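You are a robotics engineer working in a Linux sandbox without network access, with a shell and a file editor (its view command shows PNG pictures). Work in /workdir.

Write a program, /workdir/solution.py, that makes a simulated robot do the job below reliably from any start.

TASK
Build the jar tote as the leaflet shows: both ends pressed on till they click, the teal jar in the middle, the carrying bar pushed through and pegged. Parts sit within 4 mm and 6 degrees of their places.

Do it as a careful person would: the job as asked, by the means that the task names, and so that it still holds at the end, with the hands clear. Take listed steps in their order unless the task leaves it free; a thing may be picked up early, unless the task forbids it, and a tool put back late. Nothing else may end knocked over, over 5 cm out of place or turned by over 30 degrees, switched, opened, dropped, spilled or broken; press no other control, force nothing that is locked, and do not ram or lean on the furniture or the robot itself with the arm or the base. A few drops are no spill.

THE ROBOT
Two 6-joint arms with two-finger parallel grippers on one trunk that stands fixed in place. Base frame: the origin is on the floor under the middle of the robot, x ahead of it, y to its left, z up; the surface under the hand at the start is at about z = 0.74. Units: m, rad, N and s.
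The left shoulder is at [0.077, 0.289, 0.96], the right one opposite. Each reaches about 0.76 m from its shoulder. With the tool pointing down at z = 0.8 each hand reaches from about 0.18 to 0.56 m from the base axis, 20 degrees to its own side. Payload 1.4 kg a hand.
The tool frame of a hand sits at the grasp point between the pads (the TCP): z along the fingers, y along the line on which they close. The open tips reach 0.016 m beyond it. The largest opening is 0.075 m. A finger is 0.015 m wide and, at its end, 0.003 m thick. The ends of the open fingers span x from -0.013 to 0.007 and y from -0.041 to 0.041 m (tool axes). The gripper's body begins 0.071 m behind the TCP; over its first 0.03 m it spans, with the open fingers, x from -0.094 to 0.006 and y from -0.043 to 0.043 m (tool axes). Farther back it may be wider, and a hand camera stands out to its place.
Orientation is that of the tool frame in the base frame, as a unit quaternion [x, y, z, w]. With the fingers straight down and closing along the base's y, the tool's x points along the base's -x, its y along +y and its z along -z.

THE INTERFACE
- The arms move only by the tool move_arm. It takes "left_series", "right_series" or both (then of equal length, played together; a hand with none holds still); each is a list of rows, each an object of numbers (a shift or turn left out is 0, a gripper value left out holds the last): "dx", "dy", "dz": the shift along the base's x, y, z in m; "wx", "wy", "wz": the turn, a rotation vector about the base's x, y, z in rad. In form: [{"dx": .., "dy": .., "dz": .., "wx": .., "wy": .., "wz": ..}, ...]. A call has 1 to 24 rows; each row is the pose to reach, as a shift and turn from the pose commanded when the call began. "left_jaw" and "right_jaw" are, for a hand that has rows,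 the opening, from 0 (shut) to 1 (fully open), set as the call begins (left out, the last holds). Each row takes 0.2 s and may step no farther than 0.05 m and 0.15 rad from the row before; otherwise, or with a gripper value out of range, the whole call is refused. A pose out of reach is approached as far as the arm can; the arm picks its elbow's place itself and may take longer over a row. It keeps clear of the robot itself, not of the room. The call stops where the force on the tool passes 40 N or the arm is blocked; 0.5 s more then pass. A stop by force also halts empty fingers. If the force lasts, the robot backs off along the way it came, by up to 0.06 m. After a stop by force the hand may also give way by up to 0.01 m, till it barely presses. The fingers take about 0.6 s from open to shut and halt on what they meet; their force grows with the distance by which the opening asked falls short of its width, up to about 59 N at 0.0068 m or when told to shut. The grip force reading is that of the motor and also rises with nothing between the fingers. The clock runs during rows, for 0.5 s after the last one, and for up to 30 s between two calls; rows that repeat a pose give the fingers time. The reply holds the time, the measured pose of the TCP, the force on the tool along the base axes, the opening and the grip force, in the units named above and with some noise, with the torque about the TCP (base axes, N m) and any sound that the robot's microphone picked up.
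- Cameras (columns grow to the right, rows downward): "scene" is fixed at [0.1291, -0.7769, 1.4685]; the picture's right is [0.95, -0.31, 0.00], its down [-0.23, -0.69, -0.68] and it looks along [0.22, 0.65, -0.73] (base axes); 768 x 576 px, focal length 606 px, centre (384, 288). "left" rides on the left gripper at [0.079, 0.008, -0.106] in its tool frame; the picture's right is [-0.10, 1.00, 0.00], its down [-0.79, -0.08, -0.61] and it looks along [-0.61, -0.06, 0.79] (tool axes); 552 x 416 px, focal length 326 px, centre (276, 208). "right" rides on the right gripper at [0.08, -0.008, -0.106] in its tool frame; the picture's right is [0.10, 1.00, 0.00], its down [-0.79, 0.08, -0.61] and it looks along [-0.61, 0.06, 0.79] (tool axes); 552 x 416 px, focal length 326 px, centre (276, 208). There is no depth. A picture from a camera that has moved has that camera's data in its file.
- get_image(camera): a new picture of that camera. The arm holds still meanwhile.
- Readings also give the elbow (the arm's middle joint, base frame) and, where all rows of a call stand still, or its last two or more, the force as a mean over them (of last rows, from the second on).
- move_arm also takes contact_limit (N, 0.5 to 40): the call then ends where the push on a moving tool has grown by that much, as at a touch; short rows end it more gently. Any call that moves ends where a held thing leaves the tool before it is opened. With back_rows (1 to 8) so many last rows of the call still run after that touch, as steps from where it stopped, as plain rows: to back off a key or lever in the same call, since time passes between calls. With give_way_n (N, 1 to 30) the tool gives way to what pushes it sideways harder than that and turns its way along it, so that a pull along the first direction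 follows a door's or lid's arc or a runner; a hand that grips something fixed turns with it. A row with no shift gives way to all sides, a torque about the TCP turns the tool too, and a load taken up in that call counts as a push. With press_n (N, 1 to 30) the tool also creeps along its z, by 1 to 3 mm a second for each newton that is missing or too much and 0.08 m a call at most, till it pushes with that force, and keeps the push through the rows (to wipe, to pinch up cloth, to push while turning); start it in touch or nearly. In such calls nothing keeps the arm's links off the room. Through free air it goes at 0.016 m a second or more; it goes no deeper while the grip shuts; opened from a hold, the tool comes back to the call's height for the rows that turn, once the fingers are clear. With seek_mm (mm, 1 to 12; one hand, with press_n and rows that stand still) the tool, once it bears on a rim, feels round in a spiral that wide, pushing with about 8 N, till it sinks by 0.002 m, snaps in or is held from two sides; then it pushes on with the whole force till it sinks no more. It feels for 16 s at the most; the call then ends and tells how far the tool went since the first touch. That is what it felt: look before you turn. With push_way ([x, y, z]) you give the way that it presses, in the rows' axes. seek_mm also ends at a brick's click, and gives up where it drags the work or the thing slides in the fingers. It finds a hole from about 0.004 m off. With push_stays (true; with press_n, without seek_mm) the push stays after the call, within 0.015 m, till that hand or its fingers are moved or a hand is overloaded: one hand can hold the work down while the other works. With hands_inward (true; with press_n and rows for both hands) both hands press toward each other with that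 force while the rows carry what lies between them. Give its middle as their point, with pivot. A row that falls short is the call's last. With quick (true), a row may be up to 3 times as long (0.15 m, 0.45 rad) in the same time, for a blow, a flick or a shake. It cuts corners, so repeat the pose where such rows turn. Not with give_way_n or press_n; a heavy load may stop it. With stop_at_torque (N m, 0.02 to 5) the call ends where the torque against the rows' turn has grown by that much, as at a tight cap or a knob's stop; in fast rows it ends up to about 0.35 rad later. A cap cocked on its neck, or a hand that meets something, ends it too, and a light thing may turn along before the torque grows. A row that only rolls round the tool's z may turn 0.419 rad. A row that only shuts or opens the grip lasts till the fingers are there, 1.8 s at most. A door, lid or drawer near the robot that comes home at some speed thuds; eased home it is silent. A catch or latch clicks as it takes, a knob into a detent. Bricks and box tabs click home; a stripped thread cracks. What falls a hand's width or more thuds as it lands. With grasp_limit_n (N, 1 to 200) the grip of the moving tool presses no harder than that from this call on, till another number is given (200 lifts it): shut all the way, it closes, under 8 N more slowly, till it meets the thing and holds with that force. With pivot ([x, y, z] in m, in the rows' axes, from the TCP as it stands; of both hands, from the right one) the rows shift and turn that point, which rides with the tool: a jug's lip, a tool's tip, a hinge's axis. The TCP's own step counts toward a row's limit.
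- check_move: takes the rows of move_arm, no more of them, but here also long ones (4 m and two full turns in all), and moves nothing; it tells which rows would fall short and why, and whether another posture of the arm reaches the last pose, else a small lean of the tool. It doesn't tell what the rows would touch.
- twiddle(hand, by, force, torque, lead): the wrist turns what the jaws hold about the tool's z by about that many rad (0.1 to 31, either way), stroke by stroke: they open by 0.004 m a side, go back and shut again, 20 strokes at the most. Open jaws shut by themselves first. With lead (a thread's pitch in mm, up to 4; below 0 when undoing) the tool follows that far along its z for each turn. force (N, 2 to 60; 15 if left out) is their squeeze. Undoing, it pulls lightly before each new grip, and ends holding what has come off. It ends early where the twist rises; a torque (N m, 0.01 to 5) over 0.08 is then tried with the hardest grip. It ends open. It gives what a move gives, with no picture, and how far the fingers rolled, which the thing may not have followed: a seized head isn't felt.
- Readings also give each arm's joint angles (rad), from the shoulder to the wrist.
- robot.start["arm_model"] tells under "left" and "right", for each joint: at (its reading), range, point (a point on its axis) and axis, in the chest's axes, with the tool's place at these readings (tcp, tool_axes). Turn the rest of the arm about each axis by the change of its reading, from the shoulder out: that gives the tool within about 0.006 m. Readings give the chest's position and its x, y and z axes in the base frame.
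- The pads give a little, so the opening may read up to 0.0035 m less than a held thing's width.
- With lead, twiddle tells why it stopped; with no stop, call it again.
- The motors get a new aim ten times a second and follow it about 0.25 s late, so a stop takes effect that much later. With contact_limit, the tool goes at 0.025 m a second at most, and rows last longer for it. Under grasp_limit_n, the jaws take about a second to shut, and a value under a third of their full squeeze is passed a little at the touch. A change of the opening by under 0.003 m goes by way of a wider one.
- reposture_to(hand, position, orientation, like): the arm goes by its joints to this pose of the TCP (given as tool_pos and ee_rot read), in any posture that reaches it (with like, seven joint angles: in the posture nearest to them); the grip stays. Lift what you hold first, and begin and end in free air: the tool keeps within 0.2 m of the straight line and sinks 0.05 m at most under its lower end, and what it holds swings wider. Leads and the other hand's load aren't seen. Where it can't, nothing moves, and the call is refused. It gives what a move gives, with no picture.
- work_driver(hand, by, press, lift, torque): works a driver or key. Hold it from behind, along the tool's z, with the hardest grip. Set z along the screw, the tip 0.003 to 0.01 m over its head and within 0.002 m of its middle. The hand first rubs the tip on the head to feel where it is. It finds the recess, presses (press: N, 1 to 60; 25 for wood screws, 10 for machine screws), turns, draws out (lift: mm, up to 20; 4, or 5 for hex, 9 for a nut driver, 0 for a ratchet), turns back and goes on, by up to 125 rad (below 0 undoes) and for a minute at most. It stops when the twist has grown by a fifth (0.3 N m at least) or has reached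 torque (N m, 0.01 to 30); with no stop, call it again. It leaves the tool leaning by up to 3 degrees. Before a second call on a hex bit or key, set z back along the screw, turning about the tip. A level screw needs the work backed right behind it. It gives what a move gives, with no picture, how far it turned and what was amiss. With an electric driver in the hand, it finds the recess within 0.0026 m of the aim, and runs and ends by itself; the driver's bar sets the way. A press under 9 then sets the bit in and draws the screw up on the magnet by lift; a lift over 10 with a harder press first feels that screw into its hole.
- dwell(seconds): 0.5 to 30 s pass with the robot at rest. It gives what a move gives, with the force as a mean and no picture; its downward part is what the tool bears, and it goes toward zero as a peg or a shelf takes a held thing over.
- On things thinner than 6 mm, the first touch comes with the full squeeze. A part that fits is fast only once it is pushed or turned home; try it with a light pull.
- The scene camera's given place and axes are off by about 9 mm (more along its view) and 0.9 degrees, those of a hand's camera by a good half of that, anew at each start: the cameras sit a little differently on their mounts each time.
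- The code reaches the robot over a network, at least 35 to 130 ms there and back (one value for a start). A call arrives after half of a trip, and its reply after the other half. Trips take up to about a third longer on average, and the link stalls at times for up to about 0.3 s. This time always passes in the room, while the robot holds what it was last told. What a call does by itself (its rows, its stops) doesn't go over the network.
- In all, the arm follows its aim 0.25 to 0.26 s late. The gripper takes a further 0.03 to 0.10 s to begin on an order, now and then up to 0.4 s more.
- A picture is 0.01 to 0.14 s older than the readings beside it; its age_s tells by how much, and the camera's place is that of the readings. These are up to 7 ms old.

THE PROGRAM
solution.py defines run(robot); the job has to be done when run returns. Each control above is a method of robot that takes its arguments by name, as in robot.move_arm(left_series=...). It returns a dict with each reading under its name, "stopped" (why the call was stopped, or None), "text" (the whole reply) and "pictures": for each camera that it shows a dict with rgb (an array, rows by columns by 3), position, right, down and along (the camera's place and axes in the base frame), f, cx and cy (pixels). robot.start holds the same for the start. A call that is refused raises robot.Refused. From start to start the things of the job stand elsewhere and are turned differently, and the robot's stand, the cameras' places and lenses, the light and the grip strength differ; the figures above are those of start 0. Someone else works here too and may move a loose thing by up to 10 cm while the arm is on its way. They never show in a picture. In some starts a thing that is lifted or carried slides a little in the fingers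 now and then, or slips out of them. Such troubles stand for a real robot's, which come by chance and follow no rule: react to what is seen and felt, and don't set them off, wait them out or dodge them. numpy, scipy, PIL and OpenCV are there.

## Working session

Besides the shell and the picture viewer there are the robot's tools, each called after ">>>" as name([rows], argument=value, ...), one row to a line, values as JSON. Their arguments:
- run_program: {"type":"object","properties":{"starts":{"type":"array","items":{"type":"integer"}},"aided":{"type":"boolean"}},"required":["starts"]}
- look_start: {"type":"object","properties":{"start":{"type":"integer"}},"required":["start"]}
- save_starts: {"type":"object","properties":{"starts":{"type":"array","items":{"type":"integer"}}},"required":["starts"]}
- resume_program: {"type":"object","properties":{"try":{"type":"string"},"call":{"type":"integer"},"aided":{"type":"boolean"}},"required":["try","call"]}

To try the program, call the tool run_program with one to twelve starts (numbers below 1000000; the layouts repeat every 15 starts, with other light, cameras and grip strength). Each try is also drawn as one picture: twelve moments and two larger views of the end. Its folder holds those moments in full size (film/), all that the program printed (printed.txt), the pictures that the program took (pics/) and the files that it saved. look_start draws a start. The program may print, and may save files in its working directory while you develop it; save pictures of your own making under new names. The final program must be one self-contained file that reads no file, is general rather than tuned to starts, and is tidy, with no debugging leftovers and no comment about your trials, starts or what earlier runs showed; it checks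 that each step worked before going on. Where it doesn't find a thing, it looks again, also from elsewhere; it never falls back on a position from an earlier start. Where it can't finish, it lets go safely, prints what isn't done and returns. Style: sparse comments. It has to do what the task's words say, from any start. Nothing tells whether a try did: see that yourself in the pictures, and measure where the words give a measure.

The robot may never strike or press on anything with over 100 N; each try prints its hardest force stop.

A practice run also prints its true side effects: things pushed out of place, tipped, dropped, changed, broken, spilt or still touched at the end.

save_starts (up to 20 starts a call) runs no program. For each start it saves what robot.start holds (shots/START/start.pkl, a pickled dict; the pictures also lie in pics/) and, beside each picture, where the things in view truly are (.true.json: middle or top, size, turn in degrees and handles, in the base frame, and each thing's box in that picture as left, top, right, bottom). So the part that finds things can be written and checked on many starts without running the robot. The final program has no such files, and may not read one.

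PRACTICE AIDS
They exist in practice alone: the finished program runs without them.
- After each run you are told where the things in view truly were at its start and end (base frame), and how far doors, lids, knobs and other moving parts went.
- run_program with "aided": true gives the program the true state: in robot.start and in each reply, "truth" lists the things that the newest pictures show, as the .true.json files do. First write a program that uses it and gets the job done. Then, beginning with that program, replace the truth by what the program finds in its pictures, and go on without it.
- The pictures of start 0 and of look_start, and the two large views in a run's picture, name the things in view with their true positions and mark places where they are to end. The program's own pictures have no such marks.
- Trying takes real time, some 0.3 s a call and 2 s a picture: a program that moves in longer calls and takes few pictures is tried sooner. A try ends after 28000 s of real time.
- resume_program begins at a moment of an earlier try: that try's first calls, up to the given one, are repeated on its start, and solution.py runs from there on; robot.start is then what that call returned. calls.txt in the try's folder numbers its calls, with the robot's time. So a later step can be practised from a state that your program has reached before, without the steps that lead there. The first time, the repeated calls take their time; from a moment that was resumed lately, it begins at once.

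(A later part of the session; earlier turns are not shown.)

```bash
cd /workdir; sed -n 800,1120p solution.py
```

```text
    def loosen(self, slot, sigma, keep=1.0):
        self.P[slot] *= keep
        self.P[:, slot] *= keep
        root = np.diag(sigma) if np.ndim(sigma) == 1 else sigma
        self.P[np.ix_(slot, slot)] += root @ root.T

    def sway(self, member):
        """How the errors twist a member about the base origin."""
        H = np.zeros((6, len(self.P)))
        while member is not None:
            H[:, member.slot] += member.sway()
            member = member.parent
        return H

    def between(self, member, other):
        """How the errors twist a member as the other one has it."""
        return adjoint(inv(pose_of(other))) @ (self.sway(member) - self.sway(other))

    def spread(self, member, other):
        H = self.between(member, other)
        return H @ self.P @ H.T

    def learn(self, member, other, seen, information, pull=0):
        """Takes in that the member lies at the pose seen from the other, or off it as pull says."""
        total = np.zeros(len(self.P))
        for _ in range(3):
            H = self.between(member, other)
            miss = unscrew(seen @ inv(member.pose()) @ pose_of(other))
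            gain = self.P @ H.T @ np.linalg.inv(np.eye(6) + information @ H @ self.P @ H.T)
            step = gain @ (information @ (miss + H @ total) + pull) - total
            total += step
            for each in self.members:
                each.correct(step[each.slot])
            if abs(step).max() < 0.004:
                break
        self.P -= gain @ information @ H @ self.P
        self.P = (self.P + self.P.T) / 2

    def attach(self, thing, parent):
        twist, T = self.sway(thing) - self.sway(parent), thing.pose()
        thing.parent, thing.place = parent, inv(pose_of(parent)) @ T
        self.restate(thing.slot, np.linalg.solve(thing.sway(), twist))

    def restate(self, slot, rows):
        change = np.eye(len(self.P))
        change[slot] = rows
        self.P = change @ self.P @ change.T


class Thing:
    """A body whose place is given in its parent: the table (None), a hand or another thing."""

    def __init__(self, kind, shape, place, parent=None):
        self.kind, self.shape, self.place, self.parent = kind, shape, place, parent
        self.hits = self.misses = self.clearest = self.holes = 0
        self.site, self.askew = None, False

    def pose(self):
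        return self.place if self.parent is None else self.parent.pose() @ self.place

    def middle(self):
        return carry(self.pose(), self.shape.middle)

    def sway(self):
        frame = pose(carry(self.place, self.shape.middle))
        return adjoint(frame if self.parent is None else self.parent.pose() @ frame)

    def correct(self, step):
        if step.any():
            self.place = shifted(turned(self.place, step[3:], carry(self.place, self.shape.middle)), step[:3])


class Camera:
    def __init__(self, name, picture, arm=None):
        self.name, self.parent, self.lens = name, arm, Lens(picture)
        self.given = self.place = camera_pose(picture) if arm is None else inv(arm.chain.first) @ camera_pose(picture)
        self.table = table_tone(picture)

    def pose(self):
        return self.place if self.parent is None else self.parent.pose() @ self.place

    def sway(self):
        return adjoint(self.pose())

    def correct(self, step):
        self.place = self.place @ screw(step)


# ---------------------------------------------------------------- the arms

ROW = ("dx", "dy", "dz", "wx", "wy", "wz")
WIDEST = 0.075
STIFFNESS = np.array([80, 80, 80, 10, 10, 10])
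TRAIL = np.array([5, 3, 4.5, 5.5, 5.5, 5.5]) * 0.001
TRAIL_BY_WEIGHT = np.array([0, 1.2, 1, 3.5, 10, 0]) * 0.001
PLAY = 0.003
FINEST = 0.0008
ARM_BALLS = 16
STRAY = 0.002
# About how far each joint moves the hand, in metres a radian.
LEVERS = np.array([0.4, 0.4, 0.35, 0.22, 0.2, 0.15])


class Arm:
    """Moves in true joint angles, which differ from the readings by errors that the belief learns."""

    def __init__(self, robot, hand, belief):
        self.robot, self.hand, self.belief = robot, hand, belief
        self.chain = Chain(robot.start, hand)
        self.parent = self.held = None
        self.reply, self.heard = robot.start, ""
        self.opening = robot.start[hand + "_grip_width"]
        self.read = self.aim = self.chain.solve(self.chain.first)
        self.side, self.shunned = np.zeros(6), []
        self.rest = np.array([0 if hand == "left" else -0.8, -0.35, 0.45, -0.5, 0, 0])
        # Rows: joint offsets, sag under weight, play in the gears, the unexplained rest, base and tool offsets.
        self.errors = np.zeros((6, 6))
        self.errors[0] = np.array([0, 0.4, -0.3, 0, 0, 0]) * DEG
        self.errors[1] = np.array([0, 0.06, 0.03, 0.3, 0.5, 0]) * DEG
        self.errors[2] = np.array([-2.5, 0, 0, -0.5, -1, -1]) * 0.001
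        self.errors[4, 4], self.now = -DEG, None
        self.errors[4, [0, 2]] = gap(self.pose(), self.chain.first)[[0, 2]] + MM
        belief.join(self, np.r_[np.array([0.4, 0.5, 0.5, 2.2, 1.3, 2.2, 0, 0.08, 0.12, 0.3, 0.5, 0.3]) * DEG,
                                np.array([1, 0.5, 0.5, 1.5, 1.5, 2]) * 0.001, np.full(6, STRAY),
                                doubt((2, 2.5, 1.5), (0.2, 0.4, 0.3)), doubt((0.7, 0.3, 1.5), 0.2)])
        # The readings are zeroed so that the tool starts near its read place, whatever the joints' offsets.
        drift = (adjoint(pose(-self.chain.first[:3, 3])) @ belief.sway(self))[[0, 2]]
        drift[:, self.slot[24:27]] *= -1
        belief.restate(self.slot[[24, 26]], -drift)
        self.camera = Camera(hand, robot.start["pictures"][hand], self)
        belief.join(self.camera, doubt((4, 5, 6), 0.4))
        # For each joint, how far the command lies off the reading: on average, and more while it moves.
        self.trail = np.c_[np.zeros(6), TRAIL]
        self.trail_doubt = np.tile(np.diag([0.005, 0.002]) ** 2, (6, 1, 1))
        self.correct(np.zeros(36))

    def correct(self, step):
        self.errors = self.errors + step.reshape(6, 6)
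        self.now = None

    def factors(self, read, side):
        return np.stack(np.broadcast_arrays(1, self.chain.weight(read), side, 1), -2)

    def state(self):
        if self.now is None:
            factors = self.factors(self.read, self.side)
            q = self.read + (factors * self.errors[:4]).sum(0)
            self.now = q, self.tool(q), factors
        return self.now

    def joints(self):
        return self.state()[0]

    def pose(self):
        return self.state()[1]

    def base(self):
        foot = pose(self.chain.points[0])
        return foot @ screw(self.errors[4]) @ inv(foot)

    def tool(self, q):
        return self.base() @ self.chain.tool(q) @ screw(self.errors[5])

    def solve(self, T):
        return self.chain.solve(inv(self.base()) @ T @ screw(-self.errors[5]))

    def room(self, q):
        """How far, in rad, the joints stay from their limits and the elbow from straight."""
        read = q - self.errors[0]
        fore = self.chain.points[3] - self.chain.points[2]
        bend = q[..., 2] + np.arctan2(fore[0], fore[2])
        room = np.minimum(np.minimum(read - self.chain.low, self.chain.high - read).min(-1), (bend - 0.2) / 2)
        return np.nan_to_num(np.minimum(room, 1.4 - abs(q[..., 4])), nan=-1)

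    def sway(self):
        q, T, factors = self.state()
        twists = adjoint(self.base()) @ self.chain.twists(q)
        return np.hstack([twists * row for row in factors] + [adjoint(pose(self.chain.points[0])), adjoint(T)])

    def balls(self, q, opening):
        """Balls that fill the arm and then the hand, at each of the joint angles q."""
        frames, p = self.base() @ self.chain.links(q), self.chain.points
        hand = hand_balls(round(opening / MM))
        parts = [(frames[:, 1], np.linspace(p[1], p[2], 6), 0.052),
                 (frames[:, 2], np.linspace(p[2] + 0.055 * EZ, p[3], 6), 0.038),
                 (frames[:, 3], p[4] + np.array([(0.05, 0, 0.01), (0.07, 0, 0.01), (0, 0, 0), (0, 0, 0.045)]), 0.037),
                 (frames[:, 5] @ self.chain.home @ screw(self.errors[5]), hand[:, :3], hand[:, 3])]
        found = []
        for T, centres, radius in parts:
            centres = centres @ T[:, :3, :3].transpose(0, 2, 1) + T[:, None, :3, 3]
            found.append(np.dstack([centres, np.broadcast_to(radius, centres.shape[:2])]))
        return np.concatenate(found, 1)

    def note(self, T):
        read = self.chain.solve(T)
        if np.isnan(read).any():
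            return
        change = read - self.read
        keep = np.exp(-norm(change) / 0.5)
        self.belief.loosen(self.slot[18:24], np.full(6, STRAY * np.sqrt(1 - keep ** 2)), keep)
        self.errors[3] *= keep
        self.side = np.clip(self.side + change / PLAY, -1, 1)
        self.read, self.now = read, None

    def send(self, rows, jaw=None, **options):
        options[self.hand + "_series"] = [dict(zip(ROW, map(float, row))) for row in rows]
        if jaw is not None:
            options[self.hand + "_jaw"] = float(np.clip(jaw / WIDEST, 0, 1))
        try:
            self.reply = self.robot.move_arm(**options)
        except self.robot.Refused as refusal:
            raise Trouble(f"the {self.hand} arm refused a move: {refusal}") from None
        self.opening = self.reply[self.hand + "_grip_width"]
        self.heard += str(self.reply.get("heard") or "")
        self.note(pose(self.reply[self.hand + "_tool_pos"],
                       Rotation.from_quat(self.reply[self.hand + "_ee_rot"]).as_matrix()))

    def grip(self, opening, **options):
        self.send(np.zeros((5, 6)), opening, **options)

    def leading(self, goals, ways):
        """The command that brings the joints to these readings when they come the given ways."""
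        return goals + self.trail[:, 0] + (self.trail[:, 1] + TRAIL_BY_WEIGHT * abs(self.chain.weight(goals))) * ways

    def halt(self, path):
        """The robot has cut a move short. Where it met a fixed thing, that posture is shunned from now on."""
        self.aim = self.read if self.reply["stopped"] else self.leading(self.read, self.side)
        self.trail_doubt[:, 0, 0] += 0.01 ** 2
        if "robot's body" in self.reply["text"] or "was blocked" in self.reply["text"]:
            ahead = path[norm(path - self.joints()).argmin():][:3][-1]
            self.shunned.append(self.joints() + 0.1 * unit(ahead - self.joints()))
        raise Trouble(f"the {self.hand} arm was stopped: {self.reply['stopped'] or 'out of reach'}")

    def drive(self, path, push=None, free=True, jaw=None):
        """Follows true joint angles, one set a row, leading each joint by what its friction takes.

        push holds for each row a force and torque, about the base origin, that the tool is to exert.
        """
        if np.isnan(path).any():
            raise Trouble(f"out of the {self.hand} arm's reach")
        steps = np.diff(path, axis=0, prepend=self.joints()[None])
        ways = np.array(list(itertools.accumulate(steps / FINEST, lambda a, b: np.clip(a + b, -1, 1),
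                                                  initial=np.zeros(6)))[1:])
        sides = np.where(abs(ways) > 0.9, ways, self.side)
        goals = path - (self.factors(path - self.errors[0], sides) * self.errors[:4]).sum(-2)
        aims = self.leading(goals, ways)
        if push is not None:
            aims += np.einsum("nij,ni->nj", self.chain.twists(path), push) / STIFFNESS
        aims = np.r_[self.aim[None], aims]
        tools = self.chain.tool(aims)
        rows = [max(norm(step[:3]) / 0.042, norm(step[3:]) / 0.13) for step in map(gap, tools, tools[1:])]
        rows[0] = max(rows[0], abs(aims[1] - aims[0]).sum() / 0.07)
        aims = np.concatenate([np.linspace(a, b, int(count) + 2)[1:] for a, b, count in zip(aims, aims[1:], rows)])
        for first in range(0, len(aims), 20):
            chunk, origin = aims[first:first + 20], self.chain.tool(self.aim)
            self.send([gap(origin, T) for T in self.chain.tool(chunk)], jaw)
            self.aim = chunk[-1]
            if self.reply["stopped"] or "out of reach" in self.reply["text"]:
                self.halt(path)
        self.side, self.now = np.where(abs(ways[-1]) > 0.9, sides[-1], self.side), None
        self.trail_doubt[:, 0, 0] += 0.001 ** 2 + (0.002 * min(norm(steps).sum(), 1)) ** 2
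        if free:
            terms = np.c_[np.ones(6), ways[-1]] * (abs(ways[-1]) > 0.9)[:, None]
            miss = np.clip(goals[-1] - self.read, -0.04, 0.04)
            lever = np.einsum("jab,jb->ja", self.trail_doubt, terms)
            gain = lever / ((lever * terms).sum(1, keepdims=True) + 0.004 ** 2)
            self.trail += gain * miss[:, None]
            self.trail_doubt -= gain[:, :, None] * lever[:, None]

    def line(self, start, goal, pace=0.03, last=0.002):
        """Joint angles along a straight joint move, eased at both ends; pace is in metres a row."""
        step = gap(self.tool(start), self.tool(goal))
        length = max(norm(step[:3]), 0.3 * norm(step[3:]), 0.35 * abs(goal - start).max(), 1e-6)
        marks, stride = [length], last
        while marks[-1] > stride:
            marks.append(marks[-1] - stride)
            stride = min(1.7 * stride, pace, max(marks[-1] / 2, min(0.012, pace)))
        return start + np.outer(marks[::-1], goal - start) / length

    def follow(self, way, jaw=None):
        legs = [self.line(a, b, last=0.008) for a, b in zip(way[:-2], way[1:-1])] + [self.line(*way[-2:])]
        self.drive(np.concatenate(legs), jaw=jaw)

    def straight(self, start, goal, pace=0.01, last=0.001):
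        """Joint angles along a straight move of the tool."""
        first, second = self.solve(start), self.solve(goal)
        if np.isnan([first, second]).any():
            raise Trouble(f"out of the {self.hand} arm's reach")
        shares = (self.line(first, second, pace, last) - first) @ (second - first) / max(norm(second - first) ** 2, 1e-18)
        return self.solve(np.array([stepped(start, share * gap(start, goal)) for share in shares]))


# ---------------------------------------------------------------- the room: looking and moving in it

STOCK = {"floor": 1, "stand": 1, "end": 2, "slat": 4, "bar": 1, "block": 1, "teal jar": 1, "jar": 2, "peg": 2}
FAR = 0.04
PLATFORM = Shape().box(-200, 160, -460, 460, 0, 132, BLACK).done(0.1)
POLE = Shape().lathe([(42, 0), (42, 900)], BLACK, -40, 0, 12).done(0.3)
LEAFLET = Shape().loft([[(0, y, 0), (200, y, 275), (300, y, 0)] for y in (-330, 330)], WHITE).done(0.1)
WALL = Shape().box(-500, 1000, 0, 300, 0, 900, WHITE).done(0.3)
CLEAR_SIGHT = unit((-0.32, 0, 1))


def sound(found):
    return found.count >= 10 and found.support > 0.5 and found.support + found.colour > 1.0


def unsure(spread, points, way):
    """The largest standard deviation that a spread of twists gives any of the points; along the way it counts less."""
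    levers = (np.eye(3) - 0.7 * np.outer(way, way)) @ np.array([np.c_[np.eye(3), -skew(point)] for point in points])
    return np.sqrt(np.linalg.eigvalsh(levers @ spread @ levers.transpose(0, 2, 1)).max())


def holes_agree(view, T, blockers):
    """Votes on whether a bar's holes run as the pose T has them; its outline is the same a quarter turn on."""
    votes = 0
    for face, tip in itertools.product((EZ, -EZ, EY, -EY), (-EX, EX)):
        X = carry(T, np.outer(np.r_[108:124:4, 128:137] * MM, tip) + 0.0079 * face)
        pixels = -unit(X[-5]) @ T[:3, :3] @ face * 0.007 * view.f / X[-5, 2]
        if pixels > 3 and view.sees(X, blockers).all():
```

```bash
cd /workdir; cat src/g_find.py; cat dev/footer.py; cat dev/sub.py
```

```text
# ---------------------------------------------------------------- finding the things

ROUND = ("jar", "teal jar", "peg")
HOLDERS = {"end": "stand", "peg": "block"}
# How each kind may lie on the table; the first way is the upright one.
RESTS = {kind: [np.eye(4)] for kind in SHAPES}
RESTS["end"].append(pose((-0.085, 0, 0.008), rot(EY * np.pi / 2)))
RESTS["slat"].append(pose((0, 0.014, 0.006), rot(EX * np.pi / 2)))
RESTS["bar"] = [pose(0.008 * EZ), pose(0.008 * EZ, rot(EX * np.pi / 2))]
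RESTS["jar"] += [pose((-0.03, 0, 0.025), rot(EY * np.pi / 2)), pose(0.06 * EZ, rot(EY * np.pi))]
RESTS["teal jar"] = RESTS["jar"]
RESTS["peg"] += [pose((-0.026, 0, 0.007), rot(EY * np.pi / 2)), pose(0.0522 * EZ, rot(EY * np.pi))]
WORK_AREA = np.array([(0.17, -0.62), (0.7, 0.52)])
# Shoulder, elbow and wrist for looking at the near, middle and far part of the table.
GAZES = np.array([(-0.11, 0.3, -0.14), (-0.12, 0.14, -0.22), (0.02, -0.04, -0.34)])


def overlap(a, b):
    if norm(a.middle() - b.middle()) > a.shape.radius + b.shape.radius:
        return False
    if {a.kind, b.kind} == {"peg", "block"} and abs(a.pose()[2, 3] - b.pose()[2, 3]) > 0.004:
        return False
    return any((second.shape.distance(carry(inv(second.pose()) @ first.pose(), first.shape.dots[:200])) < -0.002).any()
               or norm(first.middle() - second.middle()) < 0.008 for first, second in ((a, b), (b, a)))


def leeway(kind, place, askew):
    """How far from a guess a thing may lie, one column a way; askew is 0 for one that lies flat, and up to 1."""
    ways = np.diag(doubt((35, 35, 0.15 + 20 * askew), (0.05 + 14 * askew, 0.05 + 14 * askew, 14)))
    if kind in ROUND:
        ways[3:] -= np.outer(place[:3, 2], place[:3, 2]) @ ways[3:]
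    return ways


def lowest(shape, T):
    return carry(T, shape.corners)[:, 2].min()


def levelled(thing):
    """The nearest pose in which a thing rests flat on the table."""
    T = thing.pose()
    up = T[2, :3]
    faces = [EZ * np.sign(up[2]), unit(up * (1, 1, 0))] if thing.kind in ROUND else np.diag(np.sign(up))
    T = turned(T, np.cross(T[:3, :3] @ max(faces, key=up.dot), EZ), thing.middle())
    return shifted(T, (TABLE - lowest(thing.shape, T)) * EZ)


class Scout:
    """Finds the things that the world lacks, and how far the free table reaches."""

    def __init__(self, world):
        self.world, self.mirages, self.area = world, [], WORK_AREA.copy()

    def lacking(self):
        return [kind for kind, count in STOCK.items() if len(self.world.all(kind)) < count]

    def seeds(self, view, eye, known):
        """The pixels over the work area that show none of the known things."""
        u = np.dstack(np.meshgrid(*(np.arange(0, n, 4) for n in view.size))).reshape(-1, 2)
        rays = view.rays(u) @ eye[:3, :3].T
        spots = eye[:2, 3] + rays[:, :2] * (TABLE + 0.02 - eye[2, 3]) / np.minimum(rays[:, 2:], -1e-3)
        area = ((spots > self.area[0]) & (spots < self.area[1])).all(1).reshape(view.size[::-1] // 4)
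        known = view.silhouette([(thing.shape, inv(eye) @ thing.pose(), 0) for thing in known])
        return cv2.resize(area.astype(np.uint8), tuple(view.size)) * (1 - view.covered) * (1 - known)

    def guesses(self, view, eye, kind, effort):
        """Where a thing may be: upright; with some effort also lying; with more also leaning on other things."""
        world, shape = self.world, SHAPES[kind]
        rests = RESTS[kind][:1 + effort]
        if effort > 1 and kind in GRASPS:
            tilts = [pose(R=rot(world.rng.normal(size=3) * (0.15, 0.25 * (effort - 1) ** 1.5, 0))) @ rest
                     for rest in rests[:2] + 2 * rests[:2][-1:]]
            rests = rests + [shifted(T, (world.rng.uniform(0, 0.025) - lowest(shape, T)) * EZ) for T in tilts]
        bare = self.seeds(view, eye, world.things)
        anywhere = self.seeds(view, eye, world.all(kind)) if effort > 1 else bare
        return [place for i, rest in enumerate(rests) for place in
                view.guesses(shape, rest, eye, anywhere if i > 3 else bare, world.rng)[:STOCK.get(kind, 1) + 3]]

    def candidates(self, view, camera, kind, effort):
        """Sightings of new things of a kind, the best first; each with its merit, its guess and how askew it may be."""
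        world, shape, eye = self.world, SHAPES[kind], camera.pose()
        parts, found, sway = world.robot_parts(camera, eye), [], world.belief.spread(None, camera)
        places = [(holder.pose() @ pose(seat), True) for holder in world.all(HOLDERS.get(kind)) for seat in SEATS[kind]]
        for place, sunk in places + [(place, False) for place in self.guesses(view, eye, kind, effort)]:
            trial = Thing(kind, shape, place)
            leaning = kind in GRASPS and not sunk and (effort > 1 or (effort and self.crowded(trial)))
            if self.taken(trial, world.all(kind) if leaning else world.things):
                continue
            blockers, fits = world.stage(trial, eye, parts)[2], []
            for askew in range(1 + leaning):
                own = adjoint(inv(eye)) @ trial.sway() @ leeway(kind, place, askew) * (0.05 if sunk else 1)
                start = fits[0].pose if fits and fits[0].support > 0.7 else inv(eye) @ place
                fits.append(view.find(shape, start, own @ own.T + sway, blockers, world.rng, within=3 + 3 * askew))
            fit, askew = (fits[-1], 1) if fits[-1].support > fits[0].support + 0.04 else (fits[0], 0.25 * leaning)
            trial.place, share = eye @ fit.pose, fit.count / view.whole(shape, fit.pose) + 0.3 * sunk
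            merit = min(fit.support - 0.78, (share - 0.75) / 2)
            if share > 0.55 and fit.count > 50:
                merit = max(merit, fit.support - 0.92)
            merit -= 0.1 * any(norm(trial.middle() - spot) < 0.025 for name, spot in self.mirages if name == kind)
            absurd = leaning and (lowest(shape, trial.place) < TABLE - 0.015 or (kind == "peg" and self.in_tote(trial)))
            if (merit > -0.15 and fit.count >= 15 and fit.colour > 0.35 and not absurd
                    and self.surroundings(view, eye, trial, blockers) > (0.6 if leaning else 0.3)):
                found.append((merit, fit, place, askew))
        return sorted(found, key=lambda each: -each[1].support - 0.3 * each[1].colour - 0.2 * each[0])

    def crowded(self, trial):
        return self.world.spare(carry(trial.pose(), trial.shape.probes), np.zeros(48), [trial]).min() < 0.02

    def taken(self, trial, things):
        return any(thing.shape.radius > 0.6 * trial.shape.radius and overlap(trial, thing) for thing in things)

    def in_tote(self, thing):
        floor, = self.world.all("floor")
        return (abs(carry(inv(floor.pose()) @ thing.pose(), thing.shape.probes)[:, :2]) < (0.13, 0.055)).all(1).any()

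    def surroundings(self, view, eye, trial, blockers):
        """How well the table shows round a thing's foot, as it does not round one drawn on the leaflet."""
        ring = carry(trial.pose(), trial.shape.probes) + circle(0.012, 0, sides=48)
        X = carry(inv(eye), ring * (1, 1, 0) + TABLE * EZ)
        X = X[view.sees(X, (blockers[0] + [(trial.shape, inv(eye) @ trial.pose(), MM)], blockers[1]))]
        return 1 if len(X) < 8 else likeness(view.sample(view.tones, view.project(X)), GREEN).mean()

    def discover(self, view, camera, kind, effort, ease):
        world = self.world
        for merit, sighting, place, askew in self.candidates(view, camera, kind, effort):
            trial = Thing(kind, SHAPES[kind], camera.pose() @ sighting.pose)
            if merit < -ease * (2.5 if askew == 0.25 else 1) or len(world.all(kind)) == STOCK.get(kind) or self.taken(trial, world.things):
                continue
            for smaller in [thing for thing in world.things if overlap(trial, thing) and thing.parent is None]:
                world.forget(smaller)
            thing = world.add(kind, place, leeway(kind, place, askew))
            thing.askew = askew > 0
            world.accept(thing, camera, sighting)
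            trace('found', kind, thing.middle(), thing.pose()[2, :3], '%.2f %.2f %d merit %.2f' % (*sighting[3:], merit), askew)
            if kind == "full stand":
                return self.unpack(thing)

    def verify(self, thing):
        """Looks at a thing from close by, and from other sides till it is clear how it lies, or that it is not there."""
        world, seen = self.world, 0
        floor, = world.all("floor")
        free = [arm for arm in world.arms if arm.held is None]
        watcher = min(free, key=lambda arm: norm(arm.chain.points[0] - thing.middle()))
        world.park(world.other(watcher))
        for _ in range(3):
            seen += world.examine(watcher, thing)
            vague = unsure(world.belief.spread(thing, floor), carry(inv(floor.pose()) @ thing.pose(), thing.shape.probes[:2]), 0 * EZ)
            if thing.misses > seen or (seen > thing.askew and vague < 0.003 and thing.clearest > 0.75):
                break
        trace('verified', thing.kind, seen, thing.misses, vague / MM, thing.middle(), thing.pose()[2, :3])
        if thing.misses > seen or not seen or thing.clearest < 0.75:
            self.mirages.append((thing.kind, thing.middle()))
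            return world.lose(thing)
        thing.hits += 1
        if thing.askew:
            self.level(thing)

    def level(self, thing):
        """A thing that is seen to lie nearly flat on the table does so exactly."""
        flat_pose, probes = levelled(thing), thing.shape.probes
        off = (carry(thing.pose(), probes) - carry(flat_pose, probes))[:, 2]
        if off.max() < 0.004 or not self.crowded(thing):
            there = adjoint(pose(-thing.middle()))
            information = there.T @ np.diag(np.array([0, 0, 1, 1, 1, 0]) / doubt(0.2, 0.1) ** 2) @ there
            self.world.belief.learn(thing, None, flat_pose, information)
            thing.askew = False

    def unpack(self, stand):
        stand.kind, stand.shape = "stand", SHAPES["stand"]
        for seat in SEATS["end"]:
            end = self.world.add("end", pose(seat), doubt((1, 3, 0.3), (0.1, 1, 0.5)))
            end.parent = stand
            self.world.belief.attach(end, None)

    def scan(self, camera, effort=0):
        world, ease = self.world, 0.04 * min(max(effort - 1, 0), 1)
        view = world.picture(camera)
        world.check(view, camera, world.things, world.all("slat") + world.all("bar"))
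        for thing in [thing for thing in world.things if thing.parent is None and thing.misses > min(thing.hits, 2)]:
            world.lose(thing)
        if not world.all("floor"):
            self.discover(view, camera, "floor", 0, ease)
        if not world.all("floor") or world.vagueness(world.all("floor")[0], camera) > 0.008:
            return view
        if not world.all("stand") and not world.all("end"):
            self.discover(view, camera, "full stand", 0, ease + 0.08)
        for kind in self.lacking():
            if effort or kind not in ("stand", "end"):
                self.discover(view, camera, kind, effort, ease)
        if camera.parent is not None:
            X = carry(inv(camera.pose()), GRID)
            world.green |= view.frames(X) & (view.sample(view.paint_map(GREEN, 4), view.project(X) / 2) > 0.6)
        return view

    def bounds(self):
        """Puts the wall where the table's green ends on the left, and the leaflet where it ends ahead."""
        world, x, y = self.world, GRID[0, :, 0], GRID[:, 0, 1]
        for thing in world.things:
            world.green |= thing.shape.distance(carry(inv(thing.pose()), GRID.reshape(-1, 3))).reshape(len(y), -1) < 0.03
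        world.wall = np.median(np.where(world.green, y[:, None], 0).max(0)[(x > 0.25) & (x < 0.5)]) + 0.01
        self.area[1, 1] = world.wall
        middle = (y > -0.5) & (y < 0.3)
        bands = np.lib.stride_tricks.sliding_window_view(np.where(world.green, x, 0).max(1)[middle], 40)
        first = np.sort(bands, 1)[:, -12:].mean(1).argmin()
        world.leaflet = np.percentile(bands[first], 60) + 0.005, y[middle][first + 20]

    def viewpoints(self, first, stray):
        """Takes the free hands' cameras over the table, and yields one at each stop."""
        world = self.world
        for arm in (first, world.other(first)):
            turns = (0.6, -0.25) if arm.hand == "right" else (-0.7, 0.0)
            for turn, gazes in zip(turns, (GAZES[[1, 2, 0]], GAZES) if arm.held is None else ()):
                world.park(world.other(arm))
                for gaze in gazes:
                    aside = world.rng.uniform(-stray, stray, 6) * (0.25, 0.05, 0, 0, 0.15, 0.5)
                    world.go(arm, np.r_[turn, gaze, 0, 0] + aside, jaw=0.02)
                    yield arm.camera
                if turn > 0.5:
                    yield world.scene

    def survey(self):
        for camera in self.viewpoints(self.world.arms[1], 0):
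            self.scan(camera)
        self.bounds()

    def search(self, first, rounds):
        """Looks from ever new places till each thing is known and has been seen again."""
        world = self.world
        for again in range(rounds):
            for camera in self.viewpoints(first, 1):
                self.scan(camera, 1 + again)
                self.verify_new()
                if not self.lacking() and all(thing.hits for thing in world.things):
                    return

    def verify_new(self):
        world = self.world
        for thing in [thing for thing in world.things if not thing.hits and thing.kind in GRASPS]:
            if thing in world.things and thing.parent is None and any(floor.hits for floor in world.all("floor")):
                self.verify(thing)
def run(robot):
    job = Job(robot)
    job.work()
    undone = job.undone()
    print("Not done: " + ", ".join(undone) if undone else "The tote is built.")
def sub(f,a,b):
    f=f if f.startswith('/') else '/workdir/src/'+f
    s=open(f).read(); assert s.count(a)==1,(f,s.count(a),a); open(f,'w').write(s.replace(a,b))
def between(f,a,b,new):
    f=f if f.startswith('/') else '/workdir/src/'+f
    s=open(f).read(); assert s.count(a)==1,(f,s.count(a),a); i=s.index(a); j=s.index(b,i+1) if b else len(s); open(f,'w').write(s[:i]+new+s[j:])
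```

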